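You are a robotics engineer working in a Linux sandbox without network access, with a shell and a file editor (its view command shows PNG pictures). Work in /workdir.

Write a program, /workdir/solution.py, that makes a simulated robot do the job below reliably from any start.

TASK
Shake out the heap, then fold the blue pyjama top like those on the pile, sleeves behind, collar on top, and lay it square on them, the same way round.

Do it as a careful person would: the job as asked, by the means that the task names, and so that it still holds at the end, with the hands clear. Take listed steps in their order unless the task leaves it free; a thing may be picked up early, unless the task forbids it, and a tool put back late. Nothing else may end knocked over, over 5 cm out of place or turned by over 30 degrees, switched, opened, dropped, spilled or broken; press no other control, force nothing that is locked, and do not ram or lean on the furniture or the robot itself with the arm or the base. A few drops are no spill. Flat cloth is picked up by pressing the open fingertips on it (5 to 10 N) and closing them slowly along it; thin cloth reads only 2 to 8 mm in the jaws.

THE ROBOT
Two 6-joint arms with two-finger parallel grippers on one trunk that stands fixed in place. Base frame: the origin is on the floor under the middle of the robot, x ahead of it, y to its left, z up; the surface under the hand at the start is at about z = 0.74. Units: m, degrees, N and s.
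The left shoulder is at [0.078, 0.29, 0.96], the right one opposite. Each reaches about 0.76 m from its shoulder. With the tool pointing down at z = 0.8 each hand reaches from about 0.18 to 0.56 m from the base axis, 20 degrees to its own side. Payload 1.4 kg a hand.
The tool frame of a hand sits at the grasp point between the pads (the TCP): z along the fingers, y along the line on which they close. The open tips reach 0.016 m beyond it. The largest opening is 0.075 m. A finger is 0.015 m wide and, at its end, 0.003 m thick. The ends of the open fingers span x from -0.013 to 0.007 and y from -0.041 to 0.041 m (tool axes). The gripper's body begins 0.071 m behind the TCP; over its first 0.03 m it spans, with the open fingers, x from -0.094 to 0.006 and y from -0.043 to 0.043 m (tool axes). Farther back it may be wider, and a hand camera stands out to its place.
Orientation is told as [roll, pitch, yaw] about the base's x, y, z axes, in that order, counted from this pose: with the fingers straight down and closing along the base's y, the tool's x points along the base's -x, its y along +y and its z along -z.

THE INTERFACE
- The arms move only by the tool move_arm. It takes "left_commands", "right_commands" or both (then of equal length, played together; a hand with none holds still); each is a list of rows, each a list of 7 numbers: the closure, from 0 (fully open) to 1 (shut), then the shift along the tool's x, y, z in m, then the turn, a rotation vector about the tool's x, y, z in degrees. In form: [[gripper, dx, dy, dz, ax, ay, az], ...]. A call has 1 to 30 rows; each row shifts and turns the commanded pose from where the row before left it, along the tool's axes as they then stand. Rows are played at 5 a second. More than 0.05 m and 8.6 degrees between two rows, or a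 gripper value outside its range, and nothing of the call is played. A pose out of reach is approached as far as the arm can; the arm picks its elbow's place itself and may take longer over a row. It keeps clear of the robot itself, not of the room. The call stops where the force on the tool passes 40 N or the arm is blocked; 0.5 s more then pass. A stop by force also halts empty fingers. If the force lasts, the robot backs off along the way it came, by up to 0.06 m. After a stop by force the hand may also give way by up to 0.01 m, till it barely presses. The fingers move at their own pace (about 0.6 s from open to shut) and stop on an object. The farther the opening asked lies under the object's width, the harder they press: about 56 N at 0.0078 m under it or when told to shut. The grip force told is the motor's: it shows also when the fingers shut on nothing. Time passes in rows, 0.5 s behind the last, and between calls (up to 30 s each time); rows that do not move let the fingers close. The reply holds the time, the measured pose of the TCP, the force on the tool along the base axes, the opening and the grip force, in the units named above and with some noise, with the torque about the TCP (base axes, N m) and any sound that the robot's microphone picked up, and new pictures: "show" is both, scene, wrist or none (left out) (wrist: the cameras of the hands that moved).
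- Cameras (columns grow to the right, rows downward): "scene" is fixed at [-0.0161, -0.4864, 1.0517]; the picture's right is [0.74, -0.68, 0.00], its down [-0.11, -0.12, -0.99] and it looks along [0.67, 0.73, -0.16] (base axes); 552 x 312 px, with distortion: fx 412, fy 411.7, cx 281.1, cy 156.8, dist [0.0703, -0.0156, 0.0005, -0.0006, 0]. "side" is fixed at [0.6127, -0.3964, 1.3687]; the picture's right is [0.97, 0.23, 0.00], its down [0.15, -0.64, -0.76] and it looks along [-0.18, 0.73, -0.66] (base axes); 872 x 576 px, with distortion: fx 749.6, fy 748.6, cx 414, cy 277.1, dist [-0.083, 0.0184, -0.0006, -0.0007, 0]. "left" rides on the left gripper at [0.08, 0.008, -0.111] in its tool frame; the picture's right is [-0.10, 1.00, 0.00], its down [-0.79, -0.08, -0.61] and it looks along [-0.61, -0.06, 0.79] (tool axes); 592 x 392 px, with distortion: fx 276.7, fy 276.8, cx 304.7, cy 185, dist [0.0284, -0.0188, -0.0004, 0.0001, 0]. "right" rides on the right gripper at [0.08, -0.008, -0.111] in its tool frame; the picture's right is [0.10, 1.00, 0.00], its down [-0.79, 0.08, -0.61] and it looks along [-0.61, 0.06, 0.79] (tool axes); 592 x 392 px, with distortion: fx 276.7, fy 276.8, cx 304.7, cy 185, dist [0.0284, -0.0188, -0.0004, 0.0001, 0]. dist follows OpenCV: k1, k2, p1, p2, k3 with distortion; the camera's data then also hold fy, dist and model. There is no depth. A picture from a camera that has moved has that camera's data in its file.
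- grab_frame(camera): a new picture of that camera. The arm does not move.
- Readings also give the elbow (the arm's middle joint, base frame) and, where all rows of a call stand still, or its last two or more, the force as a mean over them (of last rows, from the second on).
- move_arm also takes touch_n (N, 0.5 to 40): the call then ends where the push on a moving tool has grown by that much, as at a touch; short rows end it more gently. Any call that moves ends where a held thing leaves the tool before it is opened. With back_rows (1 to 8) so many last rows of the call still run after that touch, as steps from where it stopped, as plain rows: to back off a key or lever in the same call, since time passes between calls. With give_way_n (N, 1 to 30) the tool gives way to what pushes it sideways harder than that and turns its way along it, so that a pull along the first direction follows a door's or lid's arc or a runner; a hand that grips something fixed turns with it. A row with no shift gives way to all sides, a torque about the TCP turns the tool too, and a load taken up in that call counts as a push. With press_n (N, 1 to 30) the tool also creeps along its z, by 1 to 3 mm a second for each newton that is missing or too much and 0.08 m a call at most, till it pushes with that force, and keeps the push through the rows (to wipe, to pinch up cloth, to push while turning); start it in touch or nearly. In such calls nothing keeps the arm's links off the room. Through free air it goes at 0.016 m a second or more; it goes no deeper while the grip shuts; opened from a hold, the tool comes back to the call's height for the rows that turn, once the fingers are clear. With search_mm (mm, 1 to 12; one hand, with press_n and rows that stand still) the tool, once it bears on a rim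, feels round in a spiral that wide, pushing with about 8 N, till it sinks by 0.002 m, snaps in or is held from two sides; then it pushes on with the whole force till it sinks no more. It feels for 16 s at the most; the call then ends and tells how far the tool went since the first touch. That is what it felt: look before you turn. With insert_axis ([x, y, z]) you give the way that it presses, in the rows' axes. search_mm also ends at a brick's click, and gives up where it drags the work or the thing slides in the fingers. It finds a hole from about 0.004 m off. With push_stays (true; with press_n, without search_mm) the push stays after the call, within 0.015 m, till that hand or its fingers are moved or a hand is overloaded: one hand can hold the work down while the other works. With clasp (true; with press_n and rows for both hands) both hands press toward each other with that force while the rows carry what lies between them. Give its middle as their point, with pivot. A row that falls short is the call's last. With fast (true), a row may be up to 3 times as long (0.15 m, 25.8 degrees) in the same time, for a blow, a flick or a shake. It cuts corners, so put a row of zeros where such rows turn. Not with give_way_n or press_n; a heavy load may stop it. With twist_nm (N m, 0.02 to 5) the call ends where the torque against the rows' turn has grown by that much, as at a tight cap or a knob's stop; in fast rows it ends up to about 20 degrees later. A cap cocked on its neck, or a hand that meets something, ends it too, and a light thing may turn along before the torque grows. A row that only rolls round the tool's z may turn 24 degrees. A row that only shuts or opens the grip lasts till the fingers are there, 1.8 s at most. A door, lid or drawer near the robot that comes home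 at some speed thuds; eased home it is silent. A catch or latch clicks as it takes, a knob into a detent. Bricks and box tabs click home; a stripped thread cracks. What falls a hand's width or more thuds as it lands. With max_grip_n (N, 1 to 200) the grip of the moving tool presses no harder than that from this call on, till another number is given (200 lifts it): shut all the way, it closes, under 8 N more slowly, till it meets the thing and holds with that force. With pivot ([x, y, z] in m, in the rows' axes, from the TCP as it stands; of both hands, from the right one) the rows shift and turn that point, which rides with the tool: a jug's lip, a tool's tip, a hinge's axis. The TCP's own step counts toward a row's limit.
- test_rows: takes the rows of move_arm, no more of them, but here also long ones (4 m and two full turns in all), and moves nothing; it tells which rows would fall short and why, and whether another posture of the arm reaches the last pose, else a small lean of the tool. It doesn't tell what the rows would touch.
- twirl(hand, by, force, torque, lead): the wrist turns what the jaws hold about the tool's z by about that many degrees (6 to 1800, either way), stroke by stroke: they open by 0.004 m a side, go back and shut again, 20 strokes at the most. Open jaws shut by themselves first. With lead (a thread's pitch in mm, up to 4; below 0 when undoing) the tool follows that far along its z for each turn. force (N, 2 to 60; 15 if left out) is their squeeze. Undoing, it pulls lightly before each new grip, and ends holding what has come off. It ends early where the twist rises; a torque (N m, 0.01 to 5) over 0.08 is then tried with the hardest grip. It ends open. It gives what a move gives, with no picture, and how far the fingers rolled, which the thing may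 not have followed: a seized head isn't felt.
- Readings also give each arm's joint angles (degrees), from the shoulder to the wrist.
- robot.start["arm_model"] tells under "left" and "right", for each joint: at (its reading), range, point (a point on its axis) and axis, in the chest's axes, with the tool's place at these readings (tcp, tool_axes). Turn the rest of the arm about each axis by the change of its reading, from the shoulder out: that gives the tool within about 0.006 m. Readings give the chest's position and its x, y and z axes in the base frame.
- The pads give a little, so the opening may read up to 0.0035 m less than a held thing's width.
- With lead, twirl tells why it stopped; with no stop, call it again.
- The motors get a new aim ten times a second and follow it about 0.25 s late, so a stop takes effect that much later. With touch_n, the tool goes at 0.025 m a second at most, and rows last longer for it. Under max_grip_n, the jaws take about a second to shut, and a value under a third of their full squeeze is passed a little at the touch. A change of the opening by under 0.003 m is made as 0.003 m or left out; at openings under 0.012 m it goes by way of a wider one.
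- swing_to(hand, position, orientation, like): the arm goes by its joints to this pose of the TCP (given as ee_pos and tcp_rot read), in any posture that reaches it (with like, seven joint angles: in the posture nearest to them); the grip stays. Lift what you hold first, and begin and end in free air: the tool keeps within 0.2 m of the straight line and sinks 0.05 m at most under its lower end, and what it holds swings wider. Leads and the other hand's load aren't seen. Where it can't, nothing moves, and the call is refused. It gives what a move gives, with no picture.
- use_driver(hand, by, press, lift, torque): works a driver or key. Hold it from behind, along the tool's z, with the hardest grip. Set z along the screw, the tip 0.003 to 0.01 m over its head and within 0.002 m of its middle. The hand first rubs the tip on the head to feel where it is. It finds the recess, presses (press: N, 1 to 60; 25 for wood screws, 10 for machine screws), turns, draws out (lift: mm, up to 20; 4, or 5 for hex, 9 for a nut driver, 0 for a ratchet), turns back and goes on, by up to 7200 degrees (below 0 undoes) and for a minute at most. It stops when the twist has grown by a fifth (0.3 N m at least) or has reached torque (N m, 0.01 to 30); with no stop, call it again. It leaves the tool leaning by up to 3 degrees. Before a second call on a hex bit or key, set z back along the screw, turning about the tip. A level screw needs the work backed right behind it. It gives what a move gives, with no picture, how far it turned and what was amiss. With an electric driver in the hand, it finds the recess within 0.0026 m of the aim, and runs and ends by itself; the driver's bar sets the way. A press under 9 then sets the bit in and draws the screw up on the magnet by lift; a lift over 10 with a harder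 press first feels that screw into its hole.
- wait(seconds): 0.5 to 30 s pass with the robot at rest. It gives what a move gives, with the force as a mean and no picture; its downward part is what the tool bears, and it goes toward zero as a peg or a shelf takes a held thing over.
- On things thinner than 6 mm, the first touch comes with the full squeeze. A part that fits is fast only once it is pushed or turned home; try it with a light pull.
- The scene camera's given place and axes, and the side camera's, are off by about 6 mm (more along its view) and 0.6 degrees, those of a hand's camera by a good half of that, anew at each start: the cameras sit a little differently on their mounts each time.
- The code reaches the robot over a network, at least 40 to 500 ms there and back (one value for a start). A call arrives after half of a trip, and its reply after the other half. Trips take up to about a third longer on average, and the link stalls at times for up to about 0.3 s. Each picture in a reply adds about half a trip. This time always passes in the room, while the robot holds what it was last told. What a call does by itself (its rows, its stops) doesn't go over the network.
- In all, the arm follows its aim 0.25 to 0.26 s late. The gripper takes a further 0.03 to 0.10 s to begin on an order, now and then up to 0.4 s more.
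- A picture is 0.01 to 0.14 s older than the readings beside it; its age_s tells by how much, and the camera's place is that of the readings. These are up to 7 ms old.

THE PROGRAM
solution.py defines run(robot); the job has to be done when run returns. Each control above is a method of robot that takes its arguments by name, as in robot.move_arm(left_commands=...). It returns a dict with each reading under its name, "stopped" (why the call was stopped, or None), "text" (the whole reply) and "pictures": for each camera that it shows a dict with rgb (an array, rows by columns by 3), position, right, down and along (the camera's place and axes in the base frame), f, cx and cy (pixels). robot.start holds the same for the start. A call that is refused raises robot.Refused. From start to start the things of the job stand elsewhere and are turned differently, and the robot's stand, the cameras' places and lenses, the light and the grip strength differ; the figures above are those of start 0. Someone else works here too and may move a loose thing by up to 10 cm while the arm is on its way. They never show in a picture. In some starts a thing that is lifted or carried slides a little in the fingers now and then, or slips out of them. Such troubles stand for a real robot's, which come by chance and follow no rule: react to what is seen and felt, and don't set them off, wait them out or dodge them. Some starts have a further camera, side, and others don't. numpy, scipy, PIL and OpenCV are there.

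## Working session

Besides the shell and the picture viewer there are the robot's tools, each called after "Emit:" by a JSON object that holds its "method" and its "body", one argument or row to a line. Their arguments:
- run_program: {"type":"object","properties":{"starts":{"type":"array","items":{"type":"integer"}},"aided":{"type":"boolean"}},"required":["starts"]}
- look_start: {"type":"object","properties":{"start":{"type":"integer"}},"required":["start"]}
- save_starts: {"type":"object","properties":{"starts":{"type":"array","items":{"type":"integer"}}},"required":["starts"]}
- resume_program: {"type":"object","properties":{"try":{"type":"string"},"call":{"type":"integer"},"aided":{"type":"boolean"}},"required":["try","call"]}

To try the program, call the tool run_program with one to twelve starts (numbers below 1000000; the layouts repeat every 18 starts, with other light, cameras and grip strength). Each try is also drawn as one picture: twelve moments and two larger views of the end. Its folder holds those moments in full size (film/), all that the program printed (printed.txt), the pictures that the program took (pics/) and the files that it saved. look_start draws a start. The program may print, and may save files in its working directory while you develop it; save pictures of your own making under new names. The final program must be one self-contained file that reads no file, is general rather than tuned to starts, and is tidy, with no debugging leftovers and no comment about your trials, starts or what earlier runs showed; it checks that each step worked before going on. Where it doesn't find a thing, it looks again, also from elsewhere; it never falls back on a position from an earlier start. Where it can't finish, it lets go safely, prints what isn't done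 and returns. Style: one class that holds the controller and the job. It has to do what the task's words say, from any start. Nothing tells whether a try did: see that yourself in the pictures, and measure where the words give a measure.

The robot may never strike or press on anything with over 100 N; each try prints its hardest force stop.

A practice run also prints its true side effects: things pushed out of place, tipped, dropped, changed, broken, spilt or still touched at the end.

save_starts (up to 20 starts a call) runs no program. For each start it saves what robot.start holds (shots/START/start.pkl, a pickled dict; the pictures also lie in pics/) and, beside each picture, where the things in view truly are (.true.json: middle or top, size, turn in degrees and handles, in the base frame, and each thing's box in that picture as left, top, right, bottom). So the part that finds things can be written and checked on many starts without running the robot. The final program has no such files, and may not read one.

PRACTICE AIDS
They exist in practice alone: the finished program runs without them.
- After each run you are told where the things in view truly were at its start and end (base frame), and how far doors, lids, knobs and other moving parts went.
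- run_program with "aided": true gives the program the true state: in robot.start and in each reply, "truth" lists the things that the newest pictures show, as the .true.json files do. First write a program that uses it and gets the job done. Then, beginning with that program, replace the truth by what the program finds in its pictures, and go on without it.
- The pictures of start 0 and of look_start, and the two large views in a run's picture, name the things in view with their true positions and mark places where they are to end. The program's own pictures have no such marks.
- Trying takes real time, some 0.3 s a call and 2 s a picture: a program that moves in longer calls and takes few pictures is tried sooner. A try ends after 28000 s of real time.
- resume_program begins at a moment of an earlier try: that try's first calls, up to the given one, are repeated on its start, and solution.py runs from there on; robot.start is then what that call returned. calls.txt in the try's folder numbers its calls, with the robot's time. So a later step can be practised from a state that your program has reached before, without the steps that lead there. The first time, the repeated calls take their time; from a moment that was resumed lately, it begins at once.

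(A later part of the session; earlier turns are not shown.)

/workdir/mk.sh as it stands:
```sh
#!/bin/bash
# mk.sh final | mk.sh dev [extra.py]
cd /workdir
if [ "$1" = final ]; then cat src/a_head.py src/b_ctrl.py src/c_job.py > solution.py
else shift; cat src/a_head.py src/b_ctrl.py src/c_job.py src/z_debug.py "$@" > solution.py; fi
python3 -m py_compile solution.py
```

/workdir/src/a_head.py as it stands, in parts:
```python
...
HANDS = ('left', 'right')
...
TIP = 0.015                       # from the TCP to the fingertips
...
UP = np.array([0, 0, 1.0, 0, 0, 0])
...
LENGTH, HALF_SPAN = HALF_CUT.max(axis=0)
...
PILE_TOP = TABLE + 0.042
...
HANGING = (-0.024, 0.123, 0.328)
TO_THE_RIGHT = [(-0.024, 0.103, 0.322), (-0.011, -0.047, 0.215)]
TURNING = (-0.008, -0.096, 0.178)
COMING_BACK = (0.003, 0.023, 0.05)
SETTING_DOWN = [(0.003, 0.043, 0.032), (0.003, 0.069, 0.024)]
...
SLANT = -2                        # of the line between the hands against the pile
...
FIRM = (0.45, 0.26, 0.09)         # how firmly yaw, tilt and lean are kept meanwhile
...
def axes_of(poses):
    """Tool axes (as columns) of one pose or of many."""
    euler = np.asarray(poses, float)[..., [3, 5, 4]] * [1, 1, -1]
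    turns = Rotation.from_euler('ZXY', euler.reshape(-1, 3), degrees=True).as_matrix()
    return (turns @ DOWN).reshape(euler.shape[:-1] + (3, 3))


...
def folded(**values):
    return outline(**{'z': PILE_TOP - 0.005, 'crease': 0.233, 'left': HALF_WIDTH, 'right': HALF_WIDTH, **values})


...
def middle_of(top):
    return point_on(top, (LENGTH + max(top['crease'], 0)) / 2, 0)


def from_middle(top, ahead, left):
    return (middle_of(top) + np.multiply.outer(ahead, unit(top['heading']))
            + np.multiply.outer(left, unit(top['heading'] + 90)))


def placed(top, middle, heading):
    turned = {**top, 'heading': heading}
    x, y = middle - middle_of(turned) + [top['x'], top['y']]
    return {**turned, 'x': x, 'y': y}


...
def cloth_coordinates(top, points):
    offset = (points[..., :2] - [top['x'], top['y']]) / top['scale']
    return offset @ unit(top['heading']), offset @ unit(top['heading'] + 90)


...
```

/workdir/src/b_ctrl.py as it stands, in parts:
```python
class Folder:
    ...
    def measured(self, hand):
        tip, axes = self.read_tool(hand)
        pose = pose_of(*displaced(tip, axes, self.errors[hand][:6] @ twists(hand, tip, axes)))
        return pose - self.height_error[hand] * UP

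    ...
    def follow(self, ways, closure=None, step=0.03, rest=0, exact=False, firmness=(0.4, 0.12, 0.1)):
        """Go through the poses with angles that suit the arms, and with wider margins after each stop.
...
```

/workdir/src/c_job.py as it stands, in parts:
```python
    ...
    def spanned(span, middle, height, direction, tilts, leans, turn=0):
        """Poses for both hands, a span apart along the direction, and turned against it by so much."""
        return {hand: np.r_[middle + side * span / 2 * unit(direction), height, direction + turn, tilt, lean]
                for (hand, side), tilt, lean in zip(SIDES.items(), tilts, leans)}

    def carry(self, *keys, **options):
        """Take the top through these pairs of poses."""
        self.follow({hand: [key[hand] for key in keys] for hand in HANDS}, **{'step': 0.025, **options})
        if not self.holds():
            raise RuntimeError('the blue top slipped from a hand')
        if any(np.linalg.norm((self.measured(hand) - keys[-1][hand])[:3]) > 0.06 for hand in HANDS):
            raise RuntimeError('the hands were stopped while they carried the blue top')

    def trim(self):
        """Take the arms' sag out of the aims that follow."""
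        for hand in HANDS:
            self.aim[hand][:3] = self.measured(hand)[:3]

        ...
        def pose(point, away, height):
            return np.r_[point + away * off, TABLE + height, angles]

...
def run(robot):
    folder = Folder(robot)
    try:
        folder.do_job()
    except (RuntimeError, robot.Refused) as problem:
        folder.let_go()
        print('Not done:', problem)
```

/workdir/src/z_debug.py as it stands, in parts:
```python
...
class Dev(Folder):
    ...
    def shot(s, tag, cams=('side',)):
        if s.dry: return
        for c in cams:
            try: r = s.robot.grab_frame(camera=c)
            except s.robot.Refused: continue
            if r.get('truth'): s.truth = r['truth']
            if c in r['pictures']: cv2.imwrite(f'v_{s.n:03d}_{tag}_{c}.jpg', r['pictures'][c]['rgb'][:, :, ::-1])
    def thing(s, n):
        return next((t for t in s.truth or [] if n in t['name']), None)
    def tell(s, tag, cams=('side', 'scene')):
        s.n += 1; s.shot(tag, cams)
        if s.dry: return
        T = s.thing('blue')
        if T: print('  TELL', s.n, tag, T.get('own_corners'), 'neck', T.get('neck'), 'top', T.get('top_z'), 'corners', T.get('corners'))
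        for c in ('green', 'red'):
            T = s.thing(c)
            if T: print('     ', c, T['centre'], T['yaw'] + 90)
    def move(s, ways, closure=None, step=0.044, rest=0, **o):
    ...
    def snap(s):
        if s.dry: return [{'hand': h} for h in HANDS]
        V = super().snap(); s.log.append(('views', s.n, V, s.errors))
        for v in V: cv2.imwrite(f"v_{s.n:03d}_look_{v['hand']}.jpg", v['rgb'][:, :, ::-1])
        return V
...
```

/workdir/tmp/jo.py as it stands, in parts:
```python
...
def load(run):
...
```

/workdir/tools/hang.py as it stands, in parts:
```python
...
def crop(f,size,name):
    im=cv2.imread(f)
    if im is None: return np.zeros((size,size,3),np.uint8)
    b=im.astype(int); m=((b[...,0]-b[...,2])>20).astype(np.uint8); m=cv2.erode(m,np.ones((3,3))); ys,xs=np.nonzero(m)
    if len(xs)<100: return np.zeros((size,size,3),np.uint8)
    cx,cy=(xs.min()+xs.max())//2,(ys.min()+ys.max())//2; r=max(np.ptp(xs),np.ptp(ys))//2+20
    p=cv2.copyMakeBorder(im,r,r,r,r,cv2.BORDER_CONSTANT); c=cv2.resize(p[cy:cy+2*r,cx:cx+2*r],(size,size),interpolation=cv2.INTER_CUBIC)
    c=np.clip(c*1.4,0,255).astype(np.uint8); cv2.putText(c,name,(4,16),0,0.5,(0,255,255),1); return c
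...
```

View /workdir/tmp/a.png

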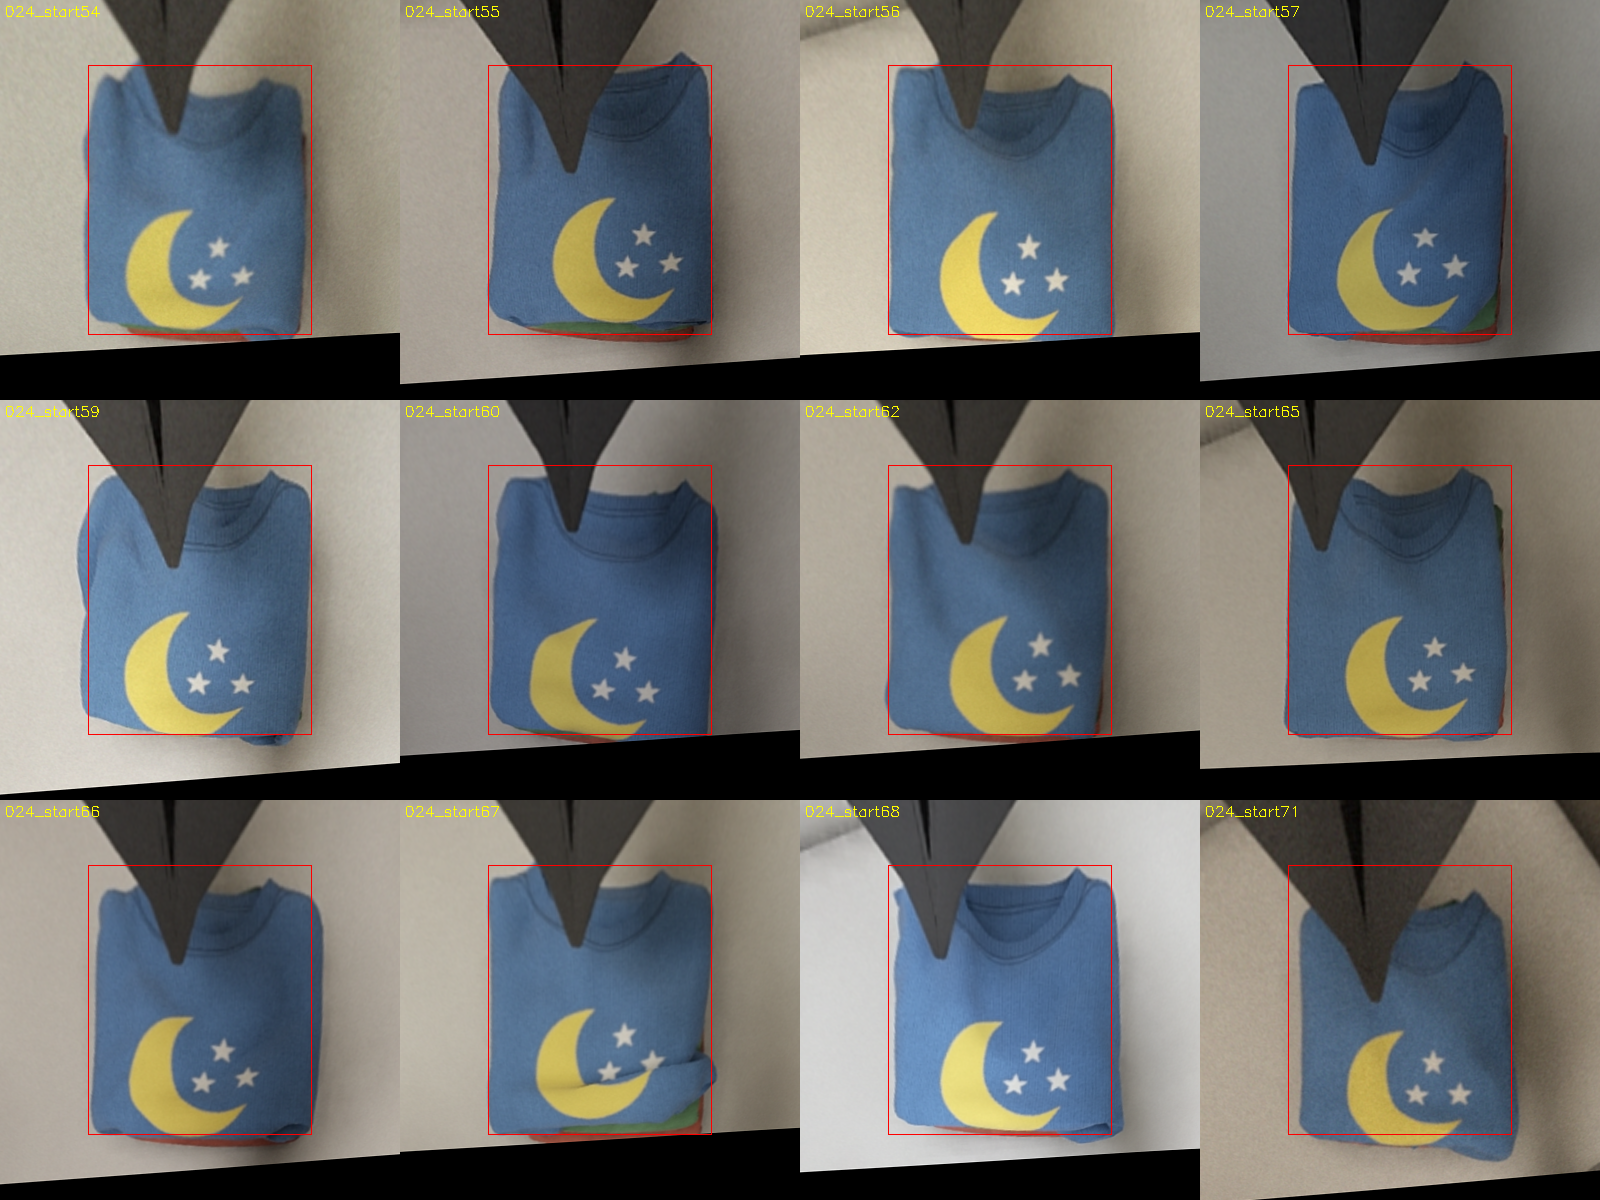

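```bash
cd /workdir && cat tools/hang.py; ls runs/024_start67 | tr '\n' ' '; grep -v '^  SEE\|TRUE' runs/024_start67/log.txt | cut -c1-220 | sed -n 25,48p
```

```text
# hang.py glob k cam : picture after the k-th carry of the second lift
import sys,glob,re,cv2,numpy as np
def crop(f,size,name):
    im=cv2.imread(f)
    if im is None: return np.zeros((size,size,3),np.uint8)
    b=im.astype(int); m=((b[...,0]-b[...,2])>20).astype(np.uint8); m=cv2.erode(m,np.ones((3,3))); ys,xs=np.nonzero(m)
    if len(xs)<100: return np.zeros((size,size,3),np.uint8)
    cx,cy=(xs.min()+xs.max())//2,(ys.min()+ys.max())//2; r=max(np.ptp(xs),np.ptp(ys))//2+20
    p=cv2.copyMakeBorder(im,r,r,r,r,cv2.BORDER_CONSTANT); c=cv2.resize(p[cy:cy+2*r,cx:cx+2*r],(size,size),interpolation=cv2.INTER_CUBIC)
    c=np.clip(c*1.4,0,255).astype(np.uint8); cv2.putText(c,name,(4,16),0,0.5,(0,255,255),1); return c
ims=[]; size=280
for run in sorted(glob.glob('/workdir/runs/'+sys.argv[1]),key=lambda r:int(r.split('start')[1])):
    fs=sorted(glob.glob(run+'/v_*_carry_scene.jpg'))
    for k in map(int,sys.argv[2].split(',')):
        ims.append(crop(fs[k].replace('scene',sys.argv[3] if len(sys.argv)>3 else 'scene') if k<len(fs) else '',size,run.split('start')[1]+' k%d'%k))
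ims+=[0*ims[0]]*(-len(ims)%6); cv2.imwrite('/workdir/tmp/a.png',np.vstack([np.hstack(ims[i:i+6]) for i in range(0,len(ims),6)]))
calls.txt film film.png log.pkl log.txt pics printed.txt solution.py v_000_see_side.jpg v_001_look_left.jpg v_001_look_right.jpg v_002_look_left.jpg v_002_look_right.jpg v_003_look_left.jpg v_003_look_right.jpg v_003_see_side.jpg v_004_look_left.jpg v_004_look_right.jpg v_009_pinch_scene.jpg v_009_pinch_side.jpg v_011_shake_scene.jpg v_011_shake_side.jpg v_017_look_left.jpg v_017_look_right.jpg v_017_see_side.jpg v_018_look_left.jpg v_018_look_right.jpg v_018_see_side.jpg v_023_look_left.jpg v_023_look_right.jpg v_023_see_side.jpg v_024_look_left.jpg v_024_look_right.jpg v_024_see_side.jpg v_025_look_left.jpg v_025_look_right.jpg v_028_grip_left.jpg v_028_grip_right.jpg v_030_grip_left.jpg v_030_grip_right.jpg v_030_pinch_scene.jpg v_030_pinch_side.jpg v_031_carry_scene.jpg v_031_carry_side.jpg v_032_carry_scene.jpg v_032_carry_side.jpg v_033_carry_scene.jpg v_033_carry_side.jpg v_034_carry_scene.jpg v_034_carry_side.jpg v_035_carry_scene.jpg v_035_carry_side.jpg v_036_carry_scene.jpg v_036_carry_side.jpg v_039_look_left.jpg v_039_look_right.jpg v_039_see_side.jpg v_040_laid_scene.jpg v_040_laid_side.jpg v_045_look_left.jpg v_045_look_right.jpg v_045_see_side.jpg v_046_back_scene.jpg v_046_back_side.jpg v_046_end_scene.jpg v_046_end_side.jpg #22 92s slide_pi n6 |r [ 0.443 -0.368  0.878] [20. 33. -7.] e[ 7. -1. -2.] F-2 w0.0
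#23 95s look_ove n9 |l [0.36  0.01  0.961] [-34.   3. -23.] e[ 4. -5.  1.] F2 w0.0 |r [ 0.358 -0.246  1.   ] [ 3.  4. -0.] e[ 2. -1.  0.] F-3 w0.0
#24 99s find_hal n13 |l [0.386 0.127 1.003] [-76.   5.   2.] e[-1. -6.  3.] F-2 w0.0 |r [ 0.303 -0.241  1.   ] [-19.   2.   1.] e[ 3. -2. -0.] F2 w0.0
#25 103s take n9 |l [0.487 0.133 0.811] [-79.  34.   0.] e[0. 0. 6.] F1 w60.1 |r [ 0.511 -0.019  0.808] [-79.  -0.   0.] e[3. 0. 3.] F0 w59.5
   mismatch blue 0.005
#26 104s pinch n3 |l [0.488 0.132 0.769] [-79.  34.   0.] e[ 1. -0.  7.] F2 w60.1 |r [ 0.508 -0.019  0.765] [-79.  -0.  -0.] e[-0.  0.  3.] F1 w59.5
#27 105s pinch n1 |l [0.484 0.139 0.751] [-80.  35.  -0.] e[-1. -1. -1.] F2 w60.1 |r [ 0.507 -0.019  0.752] [-80.  -0.  -0.] e[-1. -0.  0.] F2 w59.5
#28 107s pinch n6 |l [0.487 0.133 0.747] [-80.  36.   0.] e[0. 0. 3.] F8 w60.1 T-0.00 |r [ 0.507 -0.019  0.745] [-80.  -1.  -0.] e[0. 0. 3.] F12 w59.5 T0.06
#29 116s pinch n5 |l [0.493 0.123 0.744] [-81.  38.   1.] e[0. 0. 3.] F9 w4.9 T-0.01 |r [ 0.509 -0.014  0.745] [-80.  -2.   1.] e[0. 0. 3.] F9 w5.2 T0.02
#30 117s pinch n3 |l [0.482 0.135 0.774] [-80.  37.   0.] e[-4.  2. -6.] F-2 w4.9 |r [ 0.505 -0.018  0.774] [-80.  -2.   0.] e[-2.  1. -6.] F-1 w5.2
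#31 121s carry n15 |l [0.383 0.094 1.099] [-88.  31.  10.] e[-8.  7. -7.] F0 w4.8 |r [ 0.445 -0.051  1.11 ] [-69.  -1.  30.] e[-4.  3. -4.] F-1 w5.2
      hem [[0.459, -0.075, 1.057], [0.469, -0.081, 0.874]] slv [[0.391, -0.039, 0.789], [0.44, 0.007, 0.985]] neck [0.438, -0.098, 1.043]
#32 126s carry n17 |l [ 0.32  -0.101  1.104] [-27.  23. -37.] e[-7. 12. -2.] F1 w4.6 |r [ 0.471 -0.128  1.108] [-10.  10.  43.] e[-8. -6. -6.] F-1 w5.1
      hem [[0.497, -0.123, 1.061], [0.496, -0.112, 0.875]] slv [[0.417, -0.156, 0.792], [0.426, -0.104, 0.982]] neck [0.501, -0.156, 1.043]
#33 130s carry n13 |l [ 0.334 -0.283  0.996] [-13.  22. -46.] e[-3.  0.  0.] F-2 w4.4 |r [ 0.486 -0.288  1.002] [-6. 11. 18.] e[-3.  5.  4.] F1 w4.9
      hem [[0.513, -0.283, 0.953], [0.515, -0.235, 0.786]] slv [[0.448, -0.186, 0.785], [0.442, -0.269, 0.87]] neck [0.523, -0.315, 0.944]
#34 132s carry n5 |l [ 0.338 -0.332  0.959] [ -8.  22. -51.] e[-0.  0. -0.] F-1 w4.4 |r [ 0.491 -0.34   0.959] [-5.  8.  7.] e[ 0.  1. -1.] F-2 w4.9
      hem [[0.516, -0.332, 0.908], [0.515, -0.245, 0.789]] slv [[0.449, -0.187, 0.786], [0.444, -0.317, 0.828]] neck [0.528, -0.356, 0.9]
#35 135s carry n12 |l [ 0.355 -0.217  0.827] [ -3.  21. -50.] e[ 4. -3. -5.] F-2 w4.4 |r [ 0.505 -0.225  0.831] [-3. -1.  6.] e[ 1. -3. -1.] F-0 w4.9
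      hem [[0.525, -0.253, 0.79], [0.515, -0.243, 0.783]] slv [[0.449, -0.187, 0.785], [0.452, -0.321, 0.797]] neck [0.538, -0.284, 0.797]
#36 136s carry n4 |l [ 0.354 -0.17   0.807] [ -4.  22. -50.] e[ 1. -2.  1.] F-2 w4.4 |r [ 0.506 -0.176  0.807] [-3. -2.  5.] e[1. 1. 1.] F1 w4.9
      hem [[0.525, -0.214, 0.783], [0.516, -0.242, 0.783]] slv [[0.449, -0.186, 0.783], [0.453, -0.283, 0.796]] neck [0.537, -0.239, 0.787]
#37 138s release n1 |l [ 0.354 -0.17   0.807] [ -4.  23. -50.] e[ 2. -2.  1.] F-1 w41.3 |r [ 0.504 -0.175  0.807] [-4. -2.  5.] e[-1.  2.  1.] F-0 w41.0
#38 141s release n7 |l [ 0.352 -0.14   0.918] [ -4.  21. -51.] e[-2. -2.  2.] F-2 w41.3 |r [ 0.513 -0.149  0.912] [-4.  6.  7.] e[ 7. -2. -4.] F1 w41.0
```

```bash
cd /workdir && cat > tools/seq.py <<'E'
# seq.py run... : the second lift, scene and side, cropped
import sys,glob,cv2,numpy as np
src=open('/workdir/tools/hang.py').read().split('ims=[]')[0]; exec(src)
rows=[]
for run in sys.argv[1:]:
    run='/workdir/runs/'+run
    for cam in ('scene','side'):
        fs=sorted(glob.glob(run+'/v_*_carry_%s.jpg'%cam))
        if fs: rows.append(np.hstack([crop(f,300,run.split('start')[1]+' k%d'%k) for k,f in enumerate(fs[:6])]))
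cv2.imwrite('/workdir/tmp/a.png',np.vstack(rows))
E
python3 tools/seq.py 024_start67 024_start57
```

```text
(no output)
```

View /workdir/tmp/a.png

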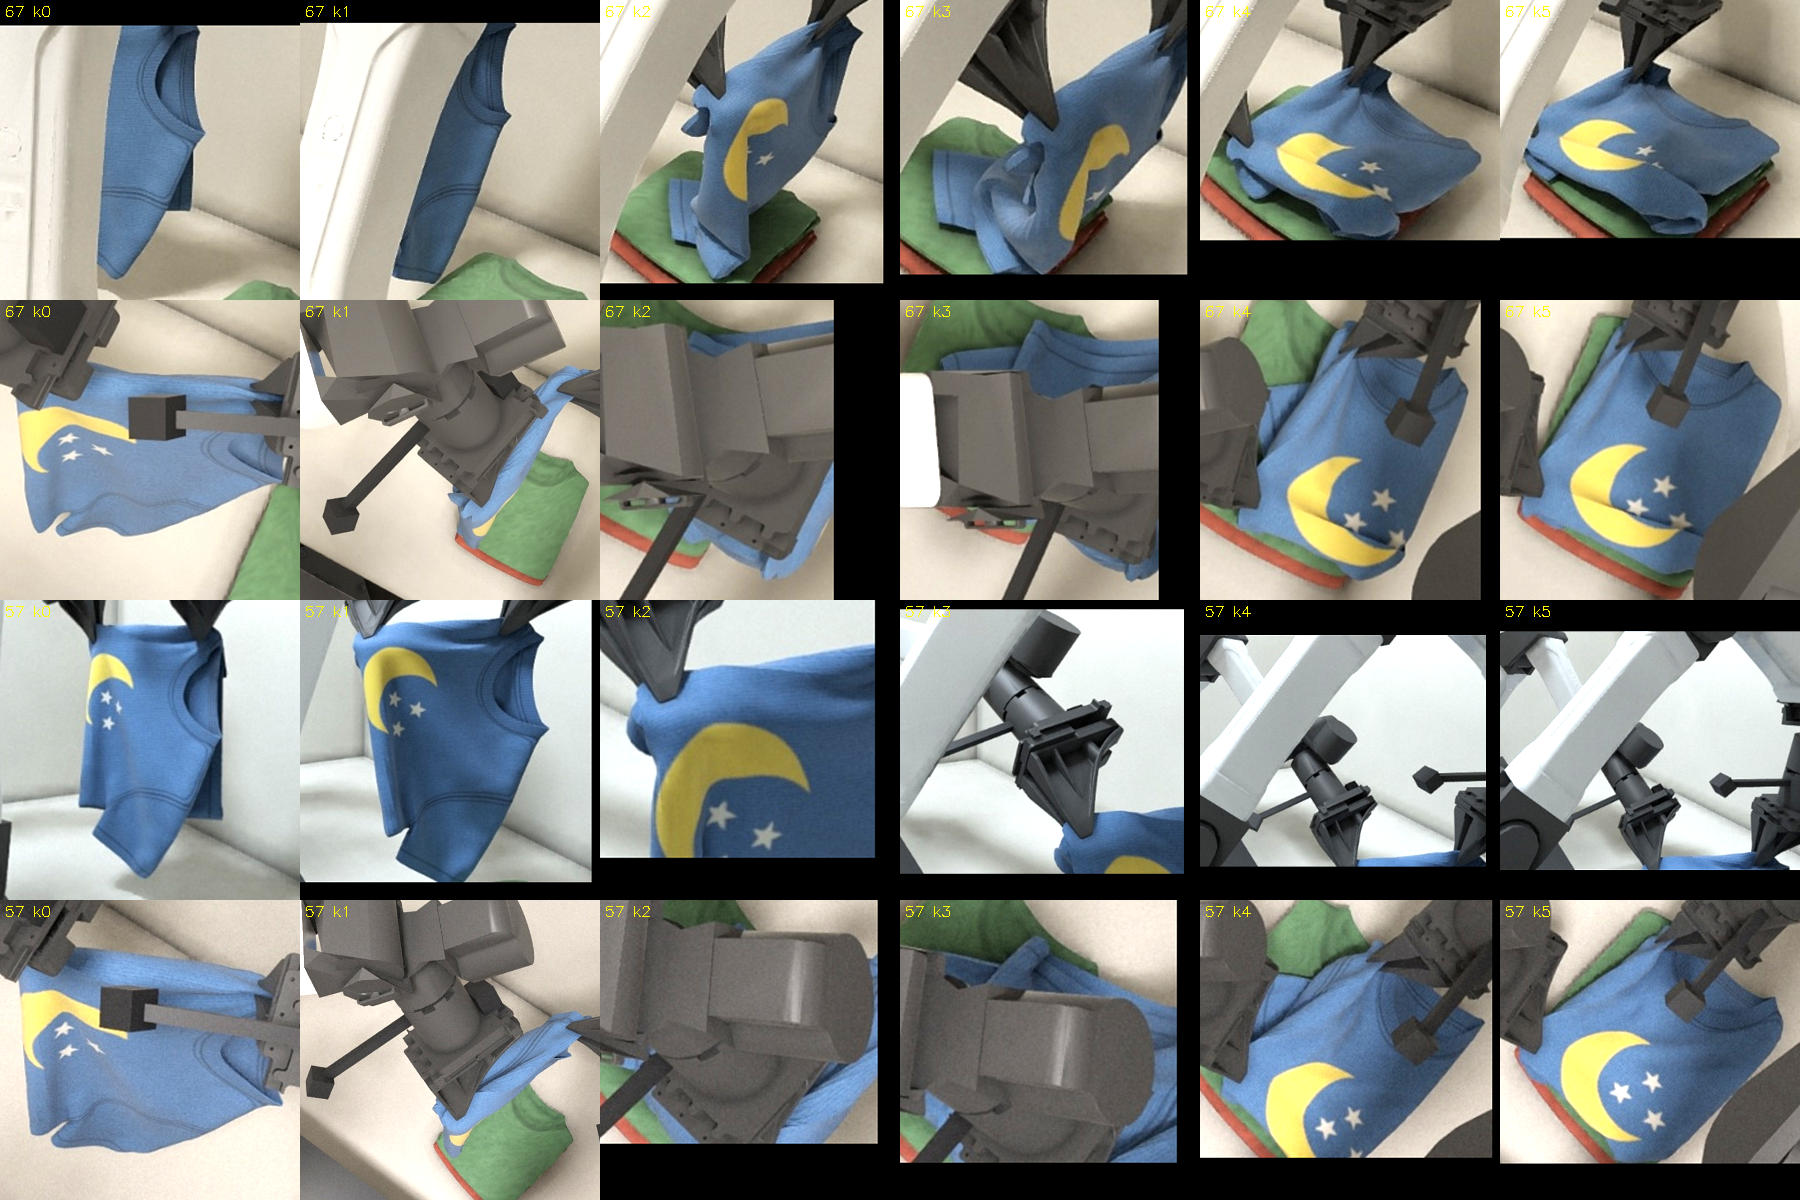

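```bash
cd /workdir && cat tools/obl.py; python3 tools/obl.py '024_*'
```

```text
import sys,glob,cv2,numpy as np,re
ims=[]; size=400
for run in [r for g in sys.argv[1].split(',') for r in sorted(glob.glob('/workdir/runs/'+g),key=lambda r:int(r.split('start')[1]))]:
    laid=glob.glob(run+'/v_*_laid_*.jpg'); n=int(re.search(r'v_(\d+)',laid[0])[1]) if laid else 999
    f=[f for f in sorted(glob.glob(run+'/v_*_look_left.jpg')) if int(re.search(r'v_(\d+)',f)[1])<=n][-1]
    im=cv2.imread(f); b=im.astype(int); m=cv2.erode(((b[...,0]-b[...,2])>22).astype(np.uint8),np.ones((3,3))); ys,xs=np.nonzero(m)
    if len(xs)<100: continue
    cx,cy=(xs.min()+xs.max())//2,(ys.min()+ys.max())//2; r=max(np.ptp(xs),np.ptp(ys))//2+20
    p=cv2.copyMakeBorder(im,r,r,r,r,cv2.BORDER_CONSTANT); c=cv2.resize(p[cy:cy+2*r,cx:cx+2*r],(size,size),interpolation=cv2.INTER_CUBIC)[::-1,::-1]
    c=np.clip(c*1.4,0,255).astype(np.uint8); t=re.findall(r'top ([0-9.]+)',open(run+'/log.txt').read())
    cv2.putText(c,run.split('/')[-1]+' %d'%(1000*float(t[-1])-782),(4,16),0,0.5,(0,0,255),1); ims.append(c)
ims+=[0*ims[0]]*(-len(ims)%4); cv2.imwrite('/workdir/tmp/a.png',np.vstack([np.hstack(ims[i:i+4]) for i in range(0,len(ims),4)]))
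```

View /workdir/tmp/a.png

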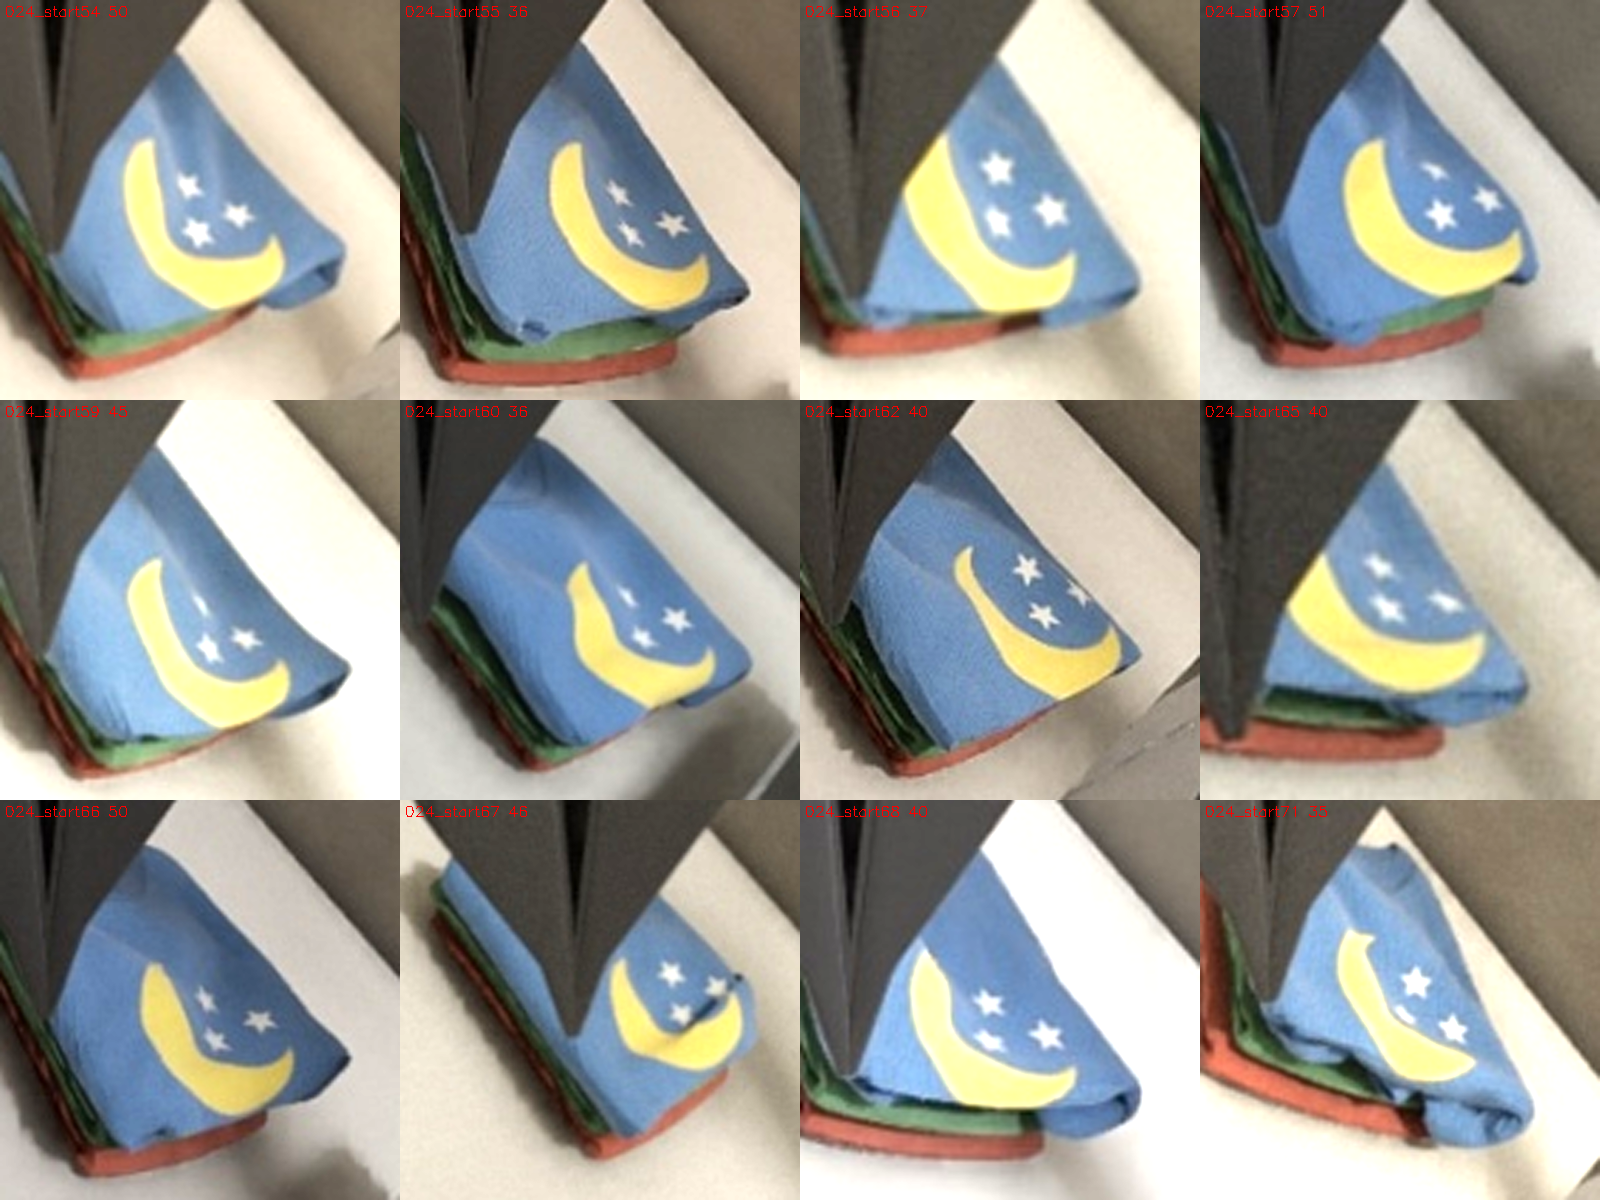

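```bash
cd /workdir && cat > tools/fov.py <<'E'
import sys,numpy as np; sys.path.insert(0,'/workdir'); from solution import *
fr={'left':np.array([[-0.10,1,0],[-0.79,-0.08,-0.61],[-0.61,-0.06,0.79]]),'right':np.array([[0.10,1,0],[-0.79,0.08,-0.61],[-0.61,0.06,0.79]])}
pl={'left':np.array([0.08,0.008,-0.111-TIP]),'right':np.array([0.08,-0.008,-0.111-TIP])}
def see(hand,pose,pts):
    A=axes_of(pose); c=pose[:3]+A@pl[hand]; l=(pts-c)@A@fr[hand].T
    return c,np.c_[300+277*l[:,0]/l[:,2],190+277*l[:,1]/l[:,2]]
pts=np.array([[-.115,-.095,0],[-.115,-.095,0.04],[-.14,-.095,0],[-.115,0,0],[-.115,0.05,0],[0,-.095,0.02],[.1,-.095,0.01]])
np.set_printoptions(precision=2,suppress=True,linewidth=200)
for h,p in (('left',[-.088,.069,.024,0,20,-50]),('left',[-.088,.069,.024,0,10,-50]),('left',[-.088,.069,.024,0,0,-50]),('left',[-.088,.069,.024,0,10,-35]),('left',[-.088,.069,.024,-20,20,-50]),('left',[-.088,.023,.05,0,20,-50]),('left',[-.088,-.096,.178,0,20,-50]),('left',[-.088,.12,.33,0,20,-45]),('right',[.065,.069,.024,0,-30,0]),('right',[.065,.069,.024,-60,0,0]),('right',[.065,.069,.024,-40,-10,-20])):
    c,px=see(h,np.array(p,float),pts); print(h,p,c,px.round().astype(int).tolist())
E
python3 tools/fov.py; grep -n "" runs/024_start67/calls.txt | sed -n 55,95p | cut -c1-150
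```

```text
left [-0.088, 0.069, 0.024, 0, 20, -50] [-0.21  0.14  0.08] [[173, 3], [123, 26], [156, -38], [248, 50], [305, 86], [208, 129], [241, 177]]
left [-0.088, 0.069, 0.024, 0, 10, -50] [-0.19  0.16  0.09] [[189, 35], [141, 51], [175, -1], [253, 65], [306, 90], [213, 154], [243, 206]]
left [-0.088, 0.069, 0.024, 0, 0, -50] [-0.17  0.17  0.1 ] [[200, 64], [155, 75], [191, 32], [258, 81], [306, 95], [216, 178], [244, 235]]
left [-0.088, 0.069, 0.024, 0, 10, -35] [-0.19  0.14  0.11] [[137, 53], [87, 75], [118, 16], [225, 74], [291, 91], [179, 175], [217, 224]]
left [-0.088, 0.069, 0.024, -20, 20, -50] [-0.17  0.18  0.08] [[204, 72], [165, 94], [188, 44], [253, 83], [296, 92], [243, 177], [280, 225]]
left [-0.088, 0.023, 0.05, 0, 20, -50] [-0.21  0.1   0.1 ] [[237, 7], [187, 32], [225, -36], [335, 59], [413, 101], [253, 137], [277, 185]]
left [-0.088, -0.096, 0.178, 0, 20, -50] [-0.21 -0.02  0.23] [[503, -18], [468, 7], [526, -70], [695, 32], [855, 73], [430, 128], [411, 180]]
left [-0.088, 0.12, 0.33, 0, 20, -45] [-0.21  0.19  0.39] [[356, -114], [334, -104], [357, -147], [430, -107], [479, -102], [342, 1], [343, 60]]
right [0.065, 0.069, 0.024, 0, -30, 0] [0.06 0.06 0.17] [[1, -224], [-112, -374], [-2, -285], [195, -193], [291, -178], [-27, 2], [5, 202]]
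right [0.065, 0.069, 0.024, -60, 0, 0] [0.02 0.13 0.15] [[-63, 182], [-138, 224], [-114, 163], [-76, 56], [-87, -53], [104, 269], [226, 299]]
right [0.065, 0.069, 0.024, -40, -10, -20] [0.05 0.14 0.16] [[18, 50], [-55, 49], [-6, 19], [64, -50], [101, -128], [95, 184], [181, 273]]
55:55 104.4 s move_arm
56:56 105.4 s move_arm
57:57 107.2 s move_arm
58:58 107.2 s grab_frame
59:59 107.3 s grab_frame
60:60 115.5 s move_arm
61:61 116.8 s move_arm
62:62 116.8 s grab_frame
63:63 116.9 s grab_frame
64:64 117.0 s grab_frame
65:65 117.0 s grab_frame
66:66 120.8 s move_arm
67:67 120.8 s grab_frame
68:68 120.9 s grab_frame
69:69 125.9 s move_arm
70:70 126.0 s grab_frame
71:71 126.0 s grab_frame
72:72 129.5 s move_arm
73:73 129.6 s grab_frame
74:74 129.7 s grab_frame
75:75 131.7 s move_arm
76:76 131.7 s grab_frame
77:77 131.8 s grab_frame
78:78 134.8 s move_arm
79:79 134.9 s grab_frame
80:80 135.0 s grab_frame
81:81 136.4 s move_arm
82:82 136.4 s grab_frame
83:83 136.5 s grab_frame
84:84 138.4 s move_arm
85:85 140.6 s move_arm
86:86 143.6 s move_arm
87:87 143.7 s grab_frame
88:88 143.7 s grab_frame
89:89 143.9 s grab_frame
90:90 144.0 s grab_frame
91:91 144.1 s grab_frame
92:92 147.1 s move_arm
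93:93 149.1 s move_arm
94:94 154.1 s move_arm
95:95 155.9 s move_arm
```

```bash
cd /workdir && cat tools/probe.py; ls dev tools; cat dev/probe*.py 2>/dev/null | head -60; grep NEAT runs/024_start67/log.txt
```

```text
import sys,glob,cv2,numpy as np
run,starts,cam=sys.argv[1],sys.argv[2].split(','),sys.argv[3]; tags=sys.argv[4].split(','); size=int(sys.argv[5]); rows=[]
for s in starts:
    row=[]; box=None
    for t in tags:
        fs=glob.glob(f'/workdir/runs/{run}_start{s}/v_*_p{t}_{cam}.jpg')
        if not fs: row.append(np.zeros((size,size,3),np.uint8)); continue
        im=cv2.imread(fs[0])
        if box is None:
            b=im.astype(int); m=cv2.erode(((b[...,0]-b[...,2])>20).astype(np.uint8),np.ones((3,3))); ys,xs=np.nonzero(m)
            box=(xs.min()+xs.max())//2,(ys.min()+ys.max())//2,max(np.ptp(xs),np.ptp(ys))//2+18
        cx,cy,r=box; p=cv2.copyMakeBorder(im,r,r,r,r,cv2.BORDER_CONSTANT); c=cv2.resize(p[cy:cy+2*r,cx:cx+2*r],(size,size),interpolation=cv2.INTER_CUBIC)
        c=np.clip(c*1.4,0,255).astype(np.uint8); cv2.putText(c,s+' '+t,(4,16),0,0.5,(0,0,255),1); row.append(c)
    rows.append(np.hstack(row))
cv2.imwrite('/workdir/tmp/a.png',np.vstack(rows))
dev:
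e1.py
e2.py
e3.py
e4.py
f1.py
f2.py
f3.py
g1.py
lib.py
probe.py
spec.txt
st14.py
t1.py
t2.py
t3.py
t4.py
var.py

tools:
ang.py
col.py
corn.py
cross.py
dry.py
dryall.sh
feasA.py
fov.py
geo.py
grip.py
hang.py
mont.py
obl.py
piles.py
pilesh.py
pnp.py
probe.py
reach.py
seq.py
skew.py
state.py
tab.py
templ.py
top.py
tvis.py
var.py
vm.sh
zoom.py

def _fold(s, top):
    top, touch = s.take(top, ON_LEFT_FOLD, 0)
    left, right = touch['left'], touch['right']
    middle, direction = (left + right)[:2] / 2, heading_of(left - right)
    span, tilts = np.linalg.norm((left - right)[:2]) + SPAN, np.array([left[4] + FAN, right[4]])
    ahead = cloth_coordinates(top, middle)[0] - (LENGTH + top['crease']) / 2
    heading = s.pile['heading']
    def key(aside, height):
        high = max(height - 0.08, 0) / 0.24
        return s.spanned(span, from_middle(s.pile, ahead, aside), PILE_TOP + height, heading + 180, tilts + [0, 6 * high], (-50, 35 * high), -180)
    s.carry(s.spanned(span, middle - [0.05, 0], 0.98, direction, tilts, (-10, 10), -180),
            s.spanned(span, np.array([0.42, middle[1] - 0.04]), 1.11, direction + 15, tilts, (-20, 30), -180), firmness=FIRM)
    s.carry(key(*HANGING), rest=4, firmness=FIRM)
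    base = {h: s.aim[h].copy() for h in HANDS}
    a = np.r_[unit(heading), 0, 0, 0, 0]; Z = np.zeros(6); Y, T, L = np.eye(6)[3:]
    def shot(tag):
        print('  PROBE', tag, s.reading['left_wrist_force'], s.reading['right_wrist_force']); s.shot('p' + tag, ('scene', 'side'))
    shot('base')
    for tag, dl, dr, firm in (('span', -0.015 * a, Z, 3), ('back', Z, Z, 3), ('skew', -0.025 * UP, Z, 3), ('back2', Z, Z, 3),
                        ('lyaw+', 20 * Y, Z, (3, 1, 0.1)), ('lyaw-', -20 * Y, Z, (3, 1, 0.1)), ('ltilt', -15 * T, Z, (1, 3, 0.1)), ('back3', Z, Z, 3)):
        s.follow({'left': base['left'] + dl, 'right': base['right'] + dr}, step=0.01, rest=4, firmness=firm if np.ndim(firm) else (firm,) * 3)
        shot(tag)
    s.move({hand: [aim - 0.04 * UP, aim] * 2 for hand, aim in s.aim.items()}, step=0.1, rest=5, fast=True); shot('shake')
    raise SystemExit if s.dry else RuntimeError('probe over')
Dev.fold_sides_onto_pile = _fold
def _bring(s): s.pile = s.place_in_reach(s.pile)
Dev.bring_pile_in_reach = _bring
Dev.let_go = lambda s: None
  NEAT True [-0.005 -0.008 -0.005  0.005] -0.3 {'left': np.float64(0.006419760331646263), 'right': np.float64(-0.004382233908127087)}
```

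```bash
cd /workdir && cat > tools/mkstate.py <<'E'
# mkstate.py run... : state before the last release, for resume_program
import sys,re,pickle,numpy as np
sys.path.insert(0,'/workdir'); from solution import *
out={}
for r in sys.argv[1:]:
    run='/workdir/runs/'+r; L=pickle.load(open(run+'/log.pkl','rb')); T=open(run+'/log.txt').read().split('\n')
    i=[k for k,e in enumerate(L) if e[0]=='locate' and e[2]=='blue' and e[3]['z']>0.77][0]
    G=[x for x in L[:i] if x[0]=='locate' and x[2]=='green'][-1][3]; H=[x for x in L[:i] if x[0]=='locate' and x[2]=='blue'][-1][3]
    E=[x for x in L[:i] if x[0]=='views'][-1][3]
    he=[float(x) for x in re.findall(r'float64\(([-0-9.e]+)\)',[l for l in T if 'NEAT' in l][0])]
    P=lambda l:[np.array((m[0]+' '+m[1]).split(),float) for m in re.findall(r'\|[lr] \[([^]]*)\] \[([^]]*)\]',l)]
    l,rr=P([x for x in T if ' pinch n6' in x][-1]); last=[x for x in T if re.match(r'#\d+ \d+s carry',x)][-1]; t=int(last.split()[1][:-1])
    call=[c for c in open(run+'/calls.txt').read().split('\n') if 'move_arm' in c and abs(float(c.split()[1])-t)<0.6]
    print(r,call,file=sys.stderr)
    out[r]=dict(t=float(call[0].split()[1]),errors={h:E[h].round(5).tolist() for h in HANDS},he=he,pile=[*middle_of(G).tolist(),float(G['heading'])],span=float(np.linalg.norm((l-rr)[:2])),tilts=[float(l[4]),float(rr[4])],
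        off=float(cloth_coordinates(H,(l+rr)[:2]/2)[0]-(LENGTH+H['crease'])/2))
print('STATES =',out)
E
python3 tools/mkstate.py 024_start67 024_start57 020_start13 022_start17 024_start71 > dev/states.py
cat > dev/relay.py <<'E'

BASE = dict(first=0.011, last=0.007, twist=-20, skew=0.008, keep=0.16, span=0.0, fan=-15, shake=0, rtwist=0, slant=0, path=None)
def relay(s, st, tag, **change):
    P = {**BASE, **change}; heading = s.pile['heading']; print('  RELAY', tag, change)
    span, tilts = st['span'] + P['span'], np.add(st['tilts'], (P['fan'], 0))
    unc = {'left': np.array([0, 0, -P['skew'] / 2, P['twist'], 0, 0]), 'right': np.array([0, 0, P['skew'] / 2, P['rtwist'], 6, 0])}
    def key(ahead, aside, height, first=1):
        hanging = np.interp(height, (P['keep'] - 0.1 * (P['keep'] < 0.15), 0.328 if P['keep'] >= 0.15 else P['keep']), (0, 1))
        ahead += P['first'] - hanging * height * (P['skew'] - 0.008) / span if first else P['last']
        poses = s.spanned(span, from_middle(s.pile, st['off'] + ahead, aside), PILE_TOP + height, heading + 180 + SLANT + first * P['slant'], tilts, (-50, 100 * height), -180)
        return {h: p + hanging * unc[h] for h, p in poses.items()}
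    s.carry(key(0.003, 0.03, 0.12, 0), key(-0.01, 0.05, 0.25), key(*HANGING), rest=4, firmness=FIRM, step=0.04)
    if P['shake']: s.move({hand: [aim - 0.04 * UP, aim] * 2 for hand, aim in s.aim.items()}, step=0.1, rest=5, fast=True)
    s.shot(tag + '_k1', ('scene', 'side')); T = s.thing('blue'); print('      HANG', T.get('own_corners'), T.get('neck'))
    s.trim()
    s.carry(*(key(*place) for place in (P['path'] or TO_THE_RIGHT)), step=0.02, firmness=FIRM)
    s.trim()
    s.carry(key(*TURNING), step=0.015, rest=2, firmness=FIRM)
    s.shot(tag + '_k3', ('scene',))
    s.carry(key(*COMING_BACK, 0), step=0.015, firmness=FIRM)
    s.trim()
    s.carry(*(key(*place, 0) for place in SETTING_DOWN), step=0.015, firmness=FIRM)
    peek(s, tag)
def peek(s, tag):
    back = s.aim['left'].copy(); look = back.copy(); look[4] = 2
    s.follow({'left': look}, rest=2, firmness=(0.45, 0.6, 0.09))
    s.n += 1; V = s.snap(); s.tell(tag + '_end')
def run(robot):
    s = Dev(robot); out = sys.stdout; sys.stdout = open('log.txt', 'w', buffering=1)
    name = min(STATES, key=lambda k: abs(STATES[k]['t'] - robot.start['time_s'])); st = STATES[name]; print('STATE', name, robot.start['time_s'])
    s.errors = {h: np.array(v) for h, v in st['errors'].items()}; s.height_error = dict(zip(HANDS, st['he']))
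    s.pile = placed(folded(), np.array(st['pile'][:2]), st['pile'][2]); s.holding = set(HANDS); s.closure = {h: 1.0 for h in HANDS}
    s.aim = {h: s.measured(h) for h in HANDS}; s.wall = 0.64; s.log.append(('pile', s.pile))
    try:
        peek(s, 'orig')
        for tag, change in PLAN: relay(s, st, tag, **change)
    except (RuntimeError, robot.Refused) as problem: print('Not done:', problem)
    finally: sys.stdout = out; pickle.dump(s.log, open('log.pkl', 'wb'))
PLAN = [('same', {}), ('shake', dict(shake=1)), ('keep', dict(keep=0.14)), ('skew', dict(skew=0.025)), ('twist0', dict(twist=0)), ('fan', dict(fan=-30)), ('span', dict(span=0.006))]
E
./mk.sh dev dev/states.py dev/relay.py
```

```text
024_start67 ['81 136.4 s move_arm']
024_start57 ['90 154.8 s move_arm']
020_start13 ['77 153.5 s move_arm']
022_start17 ['73 120.9 s move_arm']
024_start71 ['73 147.3 s move_arm']
```

Emit:
{"method": "resume_program", "body": {
  "try": "024_start67",
  "call": 81,
  "aided": true
}}

```text
start 67: the program ran to its end; ended at 253 s after 97 calls; force stops 0; side effects: pyjama pile was pushed out of place; pyjama top is still touched; picture: runs/025_start67/film.png
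truly, at the start (base frame, m): blue pyjama top middle [0.474, 0.042, 0.742], its own corners (two of the hem, then the upper outer ends) [[0.245, 0.211, 0.742], [0.241, -0.122, 0.742], [0.586, -0.212, 0.743], [0.592, 0.293, 0.743]], the middle of its top edge [0.677, 0.039, 0.742], 100% lying open; folded green pyjama top middle [0.461, -0.388, 0.771], turned -70.0 degrees; folded red pyjama top middle [0.458, -0.383, 0.75], turned -73.0 degrees
truly, at the end (base frame, m): blue pyjama top middle [0.435, -0.24, 0.796], its own corners (two of the hem, then the upper outer ends) [[0.542, -0.217, 0.783], [0.515, -0.244, 0.783], [0.452, -0.177, 0.782], [0.464, -0.283, 0.791]], the middle of its top edge [0.551, -0.247, 0.788], 25% lying open; folded green pyjama top middle [0.442, -0.241, 0.771], turned -92.0 degrees; folded red pyjama top middle [0.437, -0.248, 0.75], turned -90.0 degrees
```

```bash
ls /workdir/runs | tail -3
```

```text
024_start68
024_start71
025_start67
```

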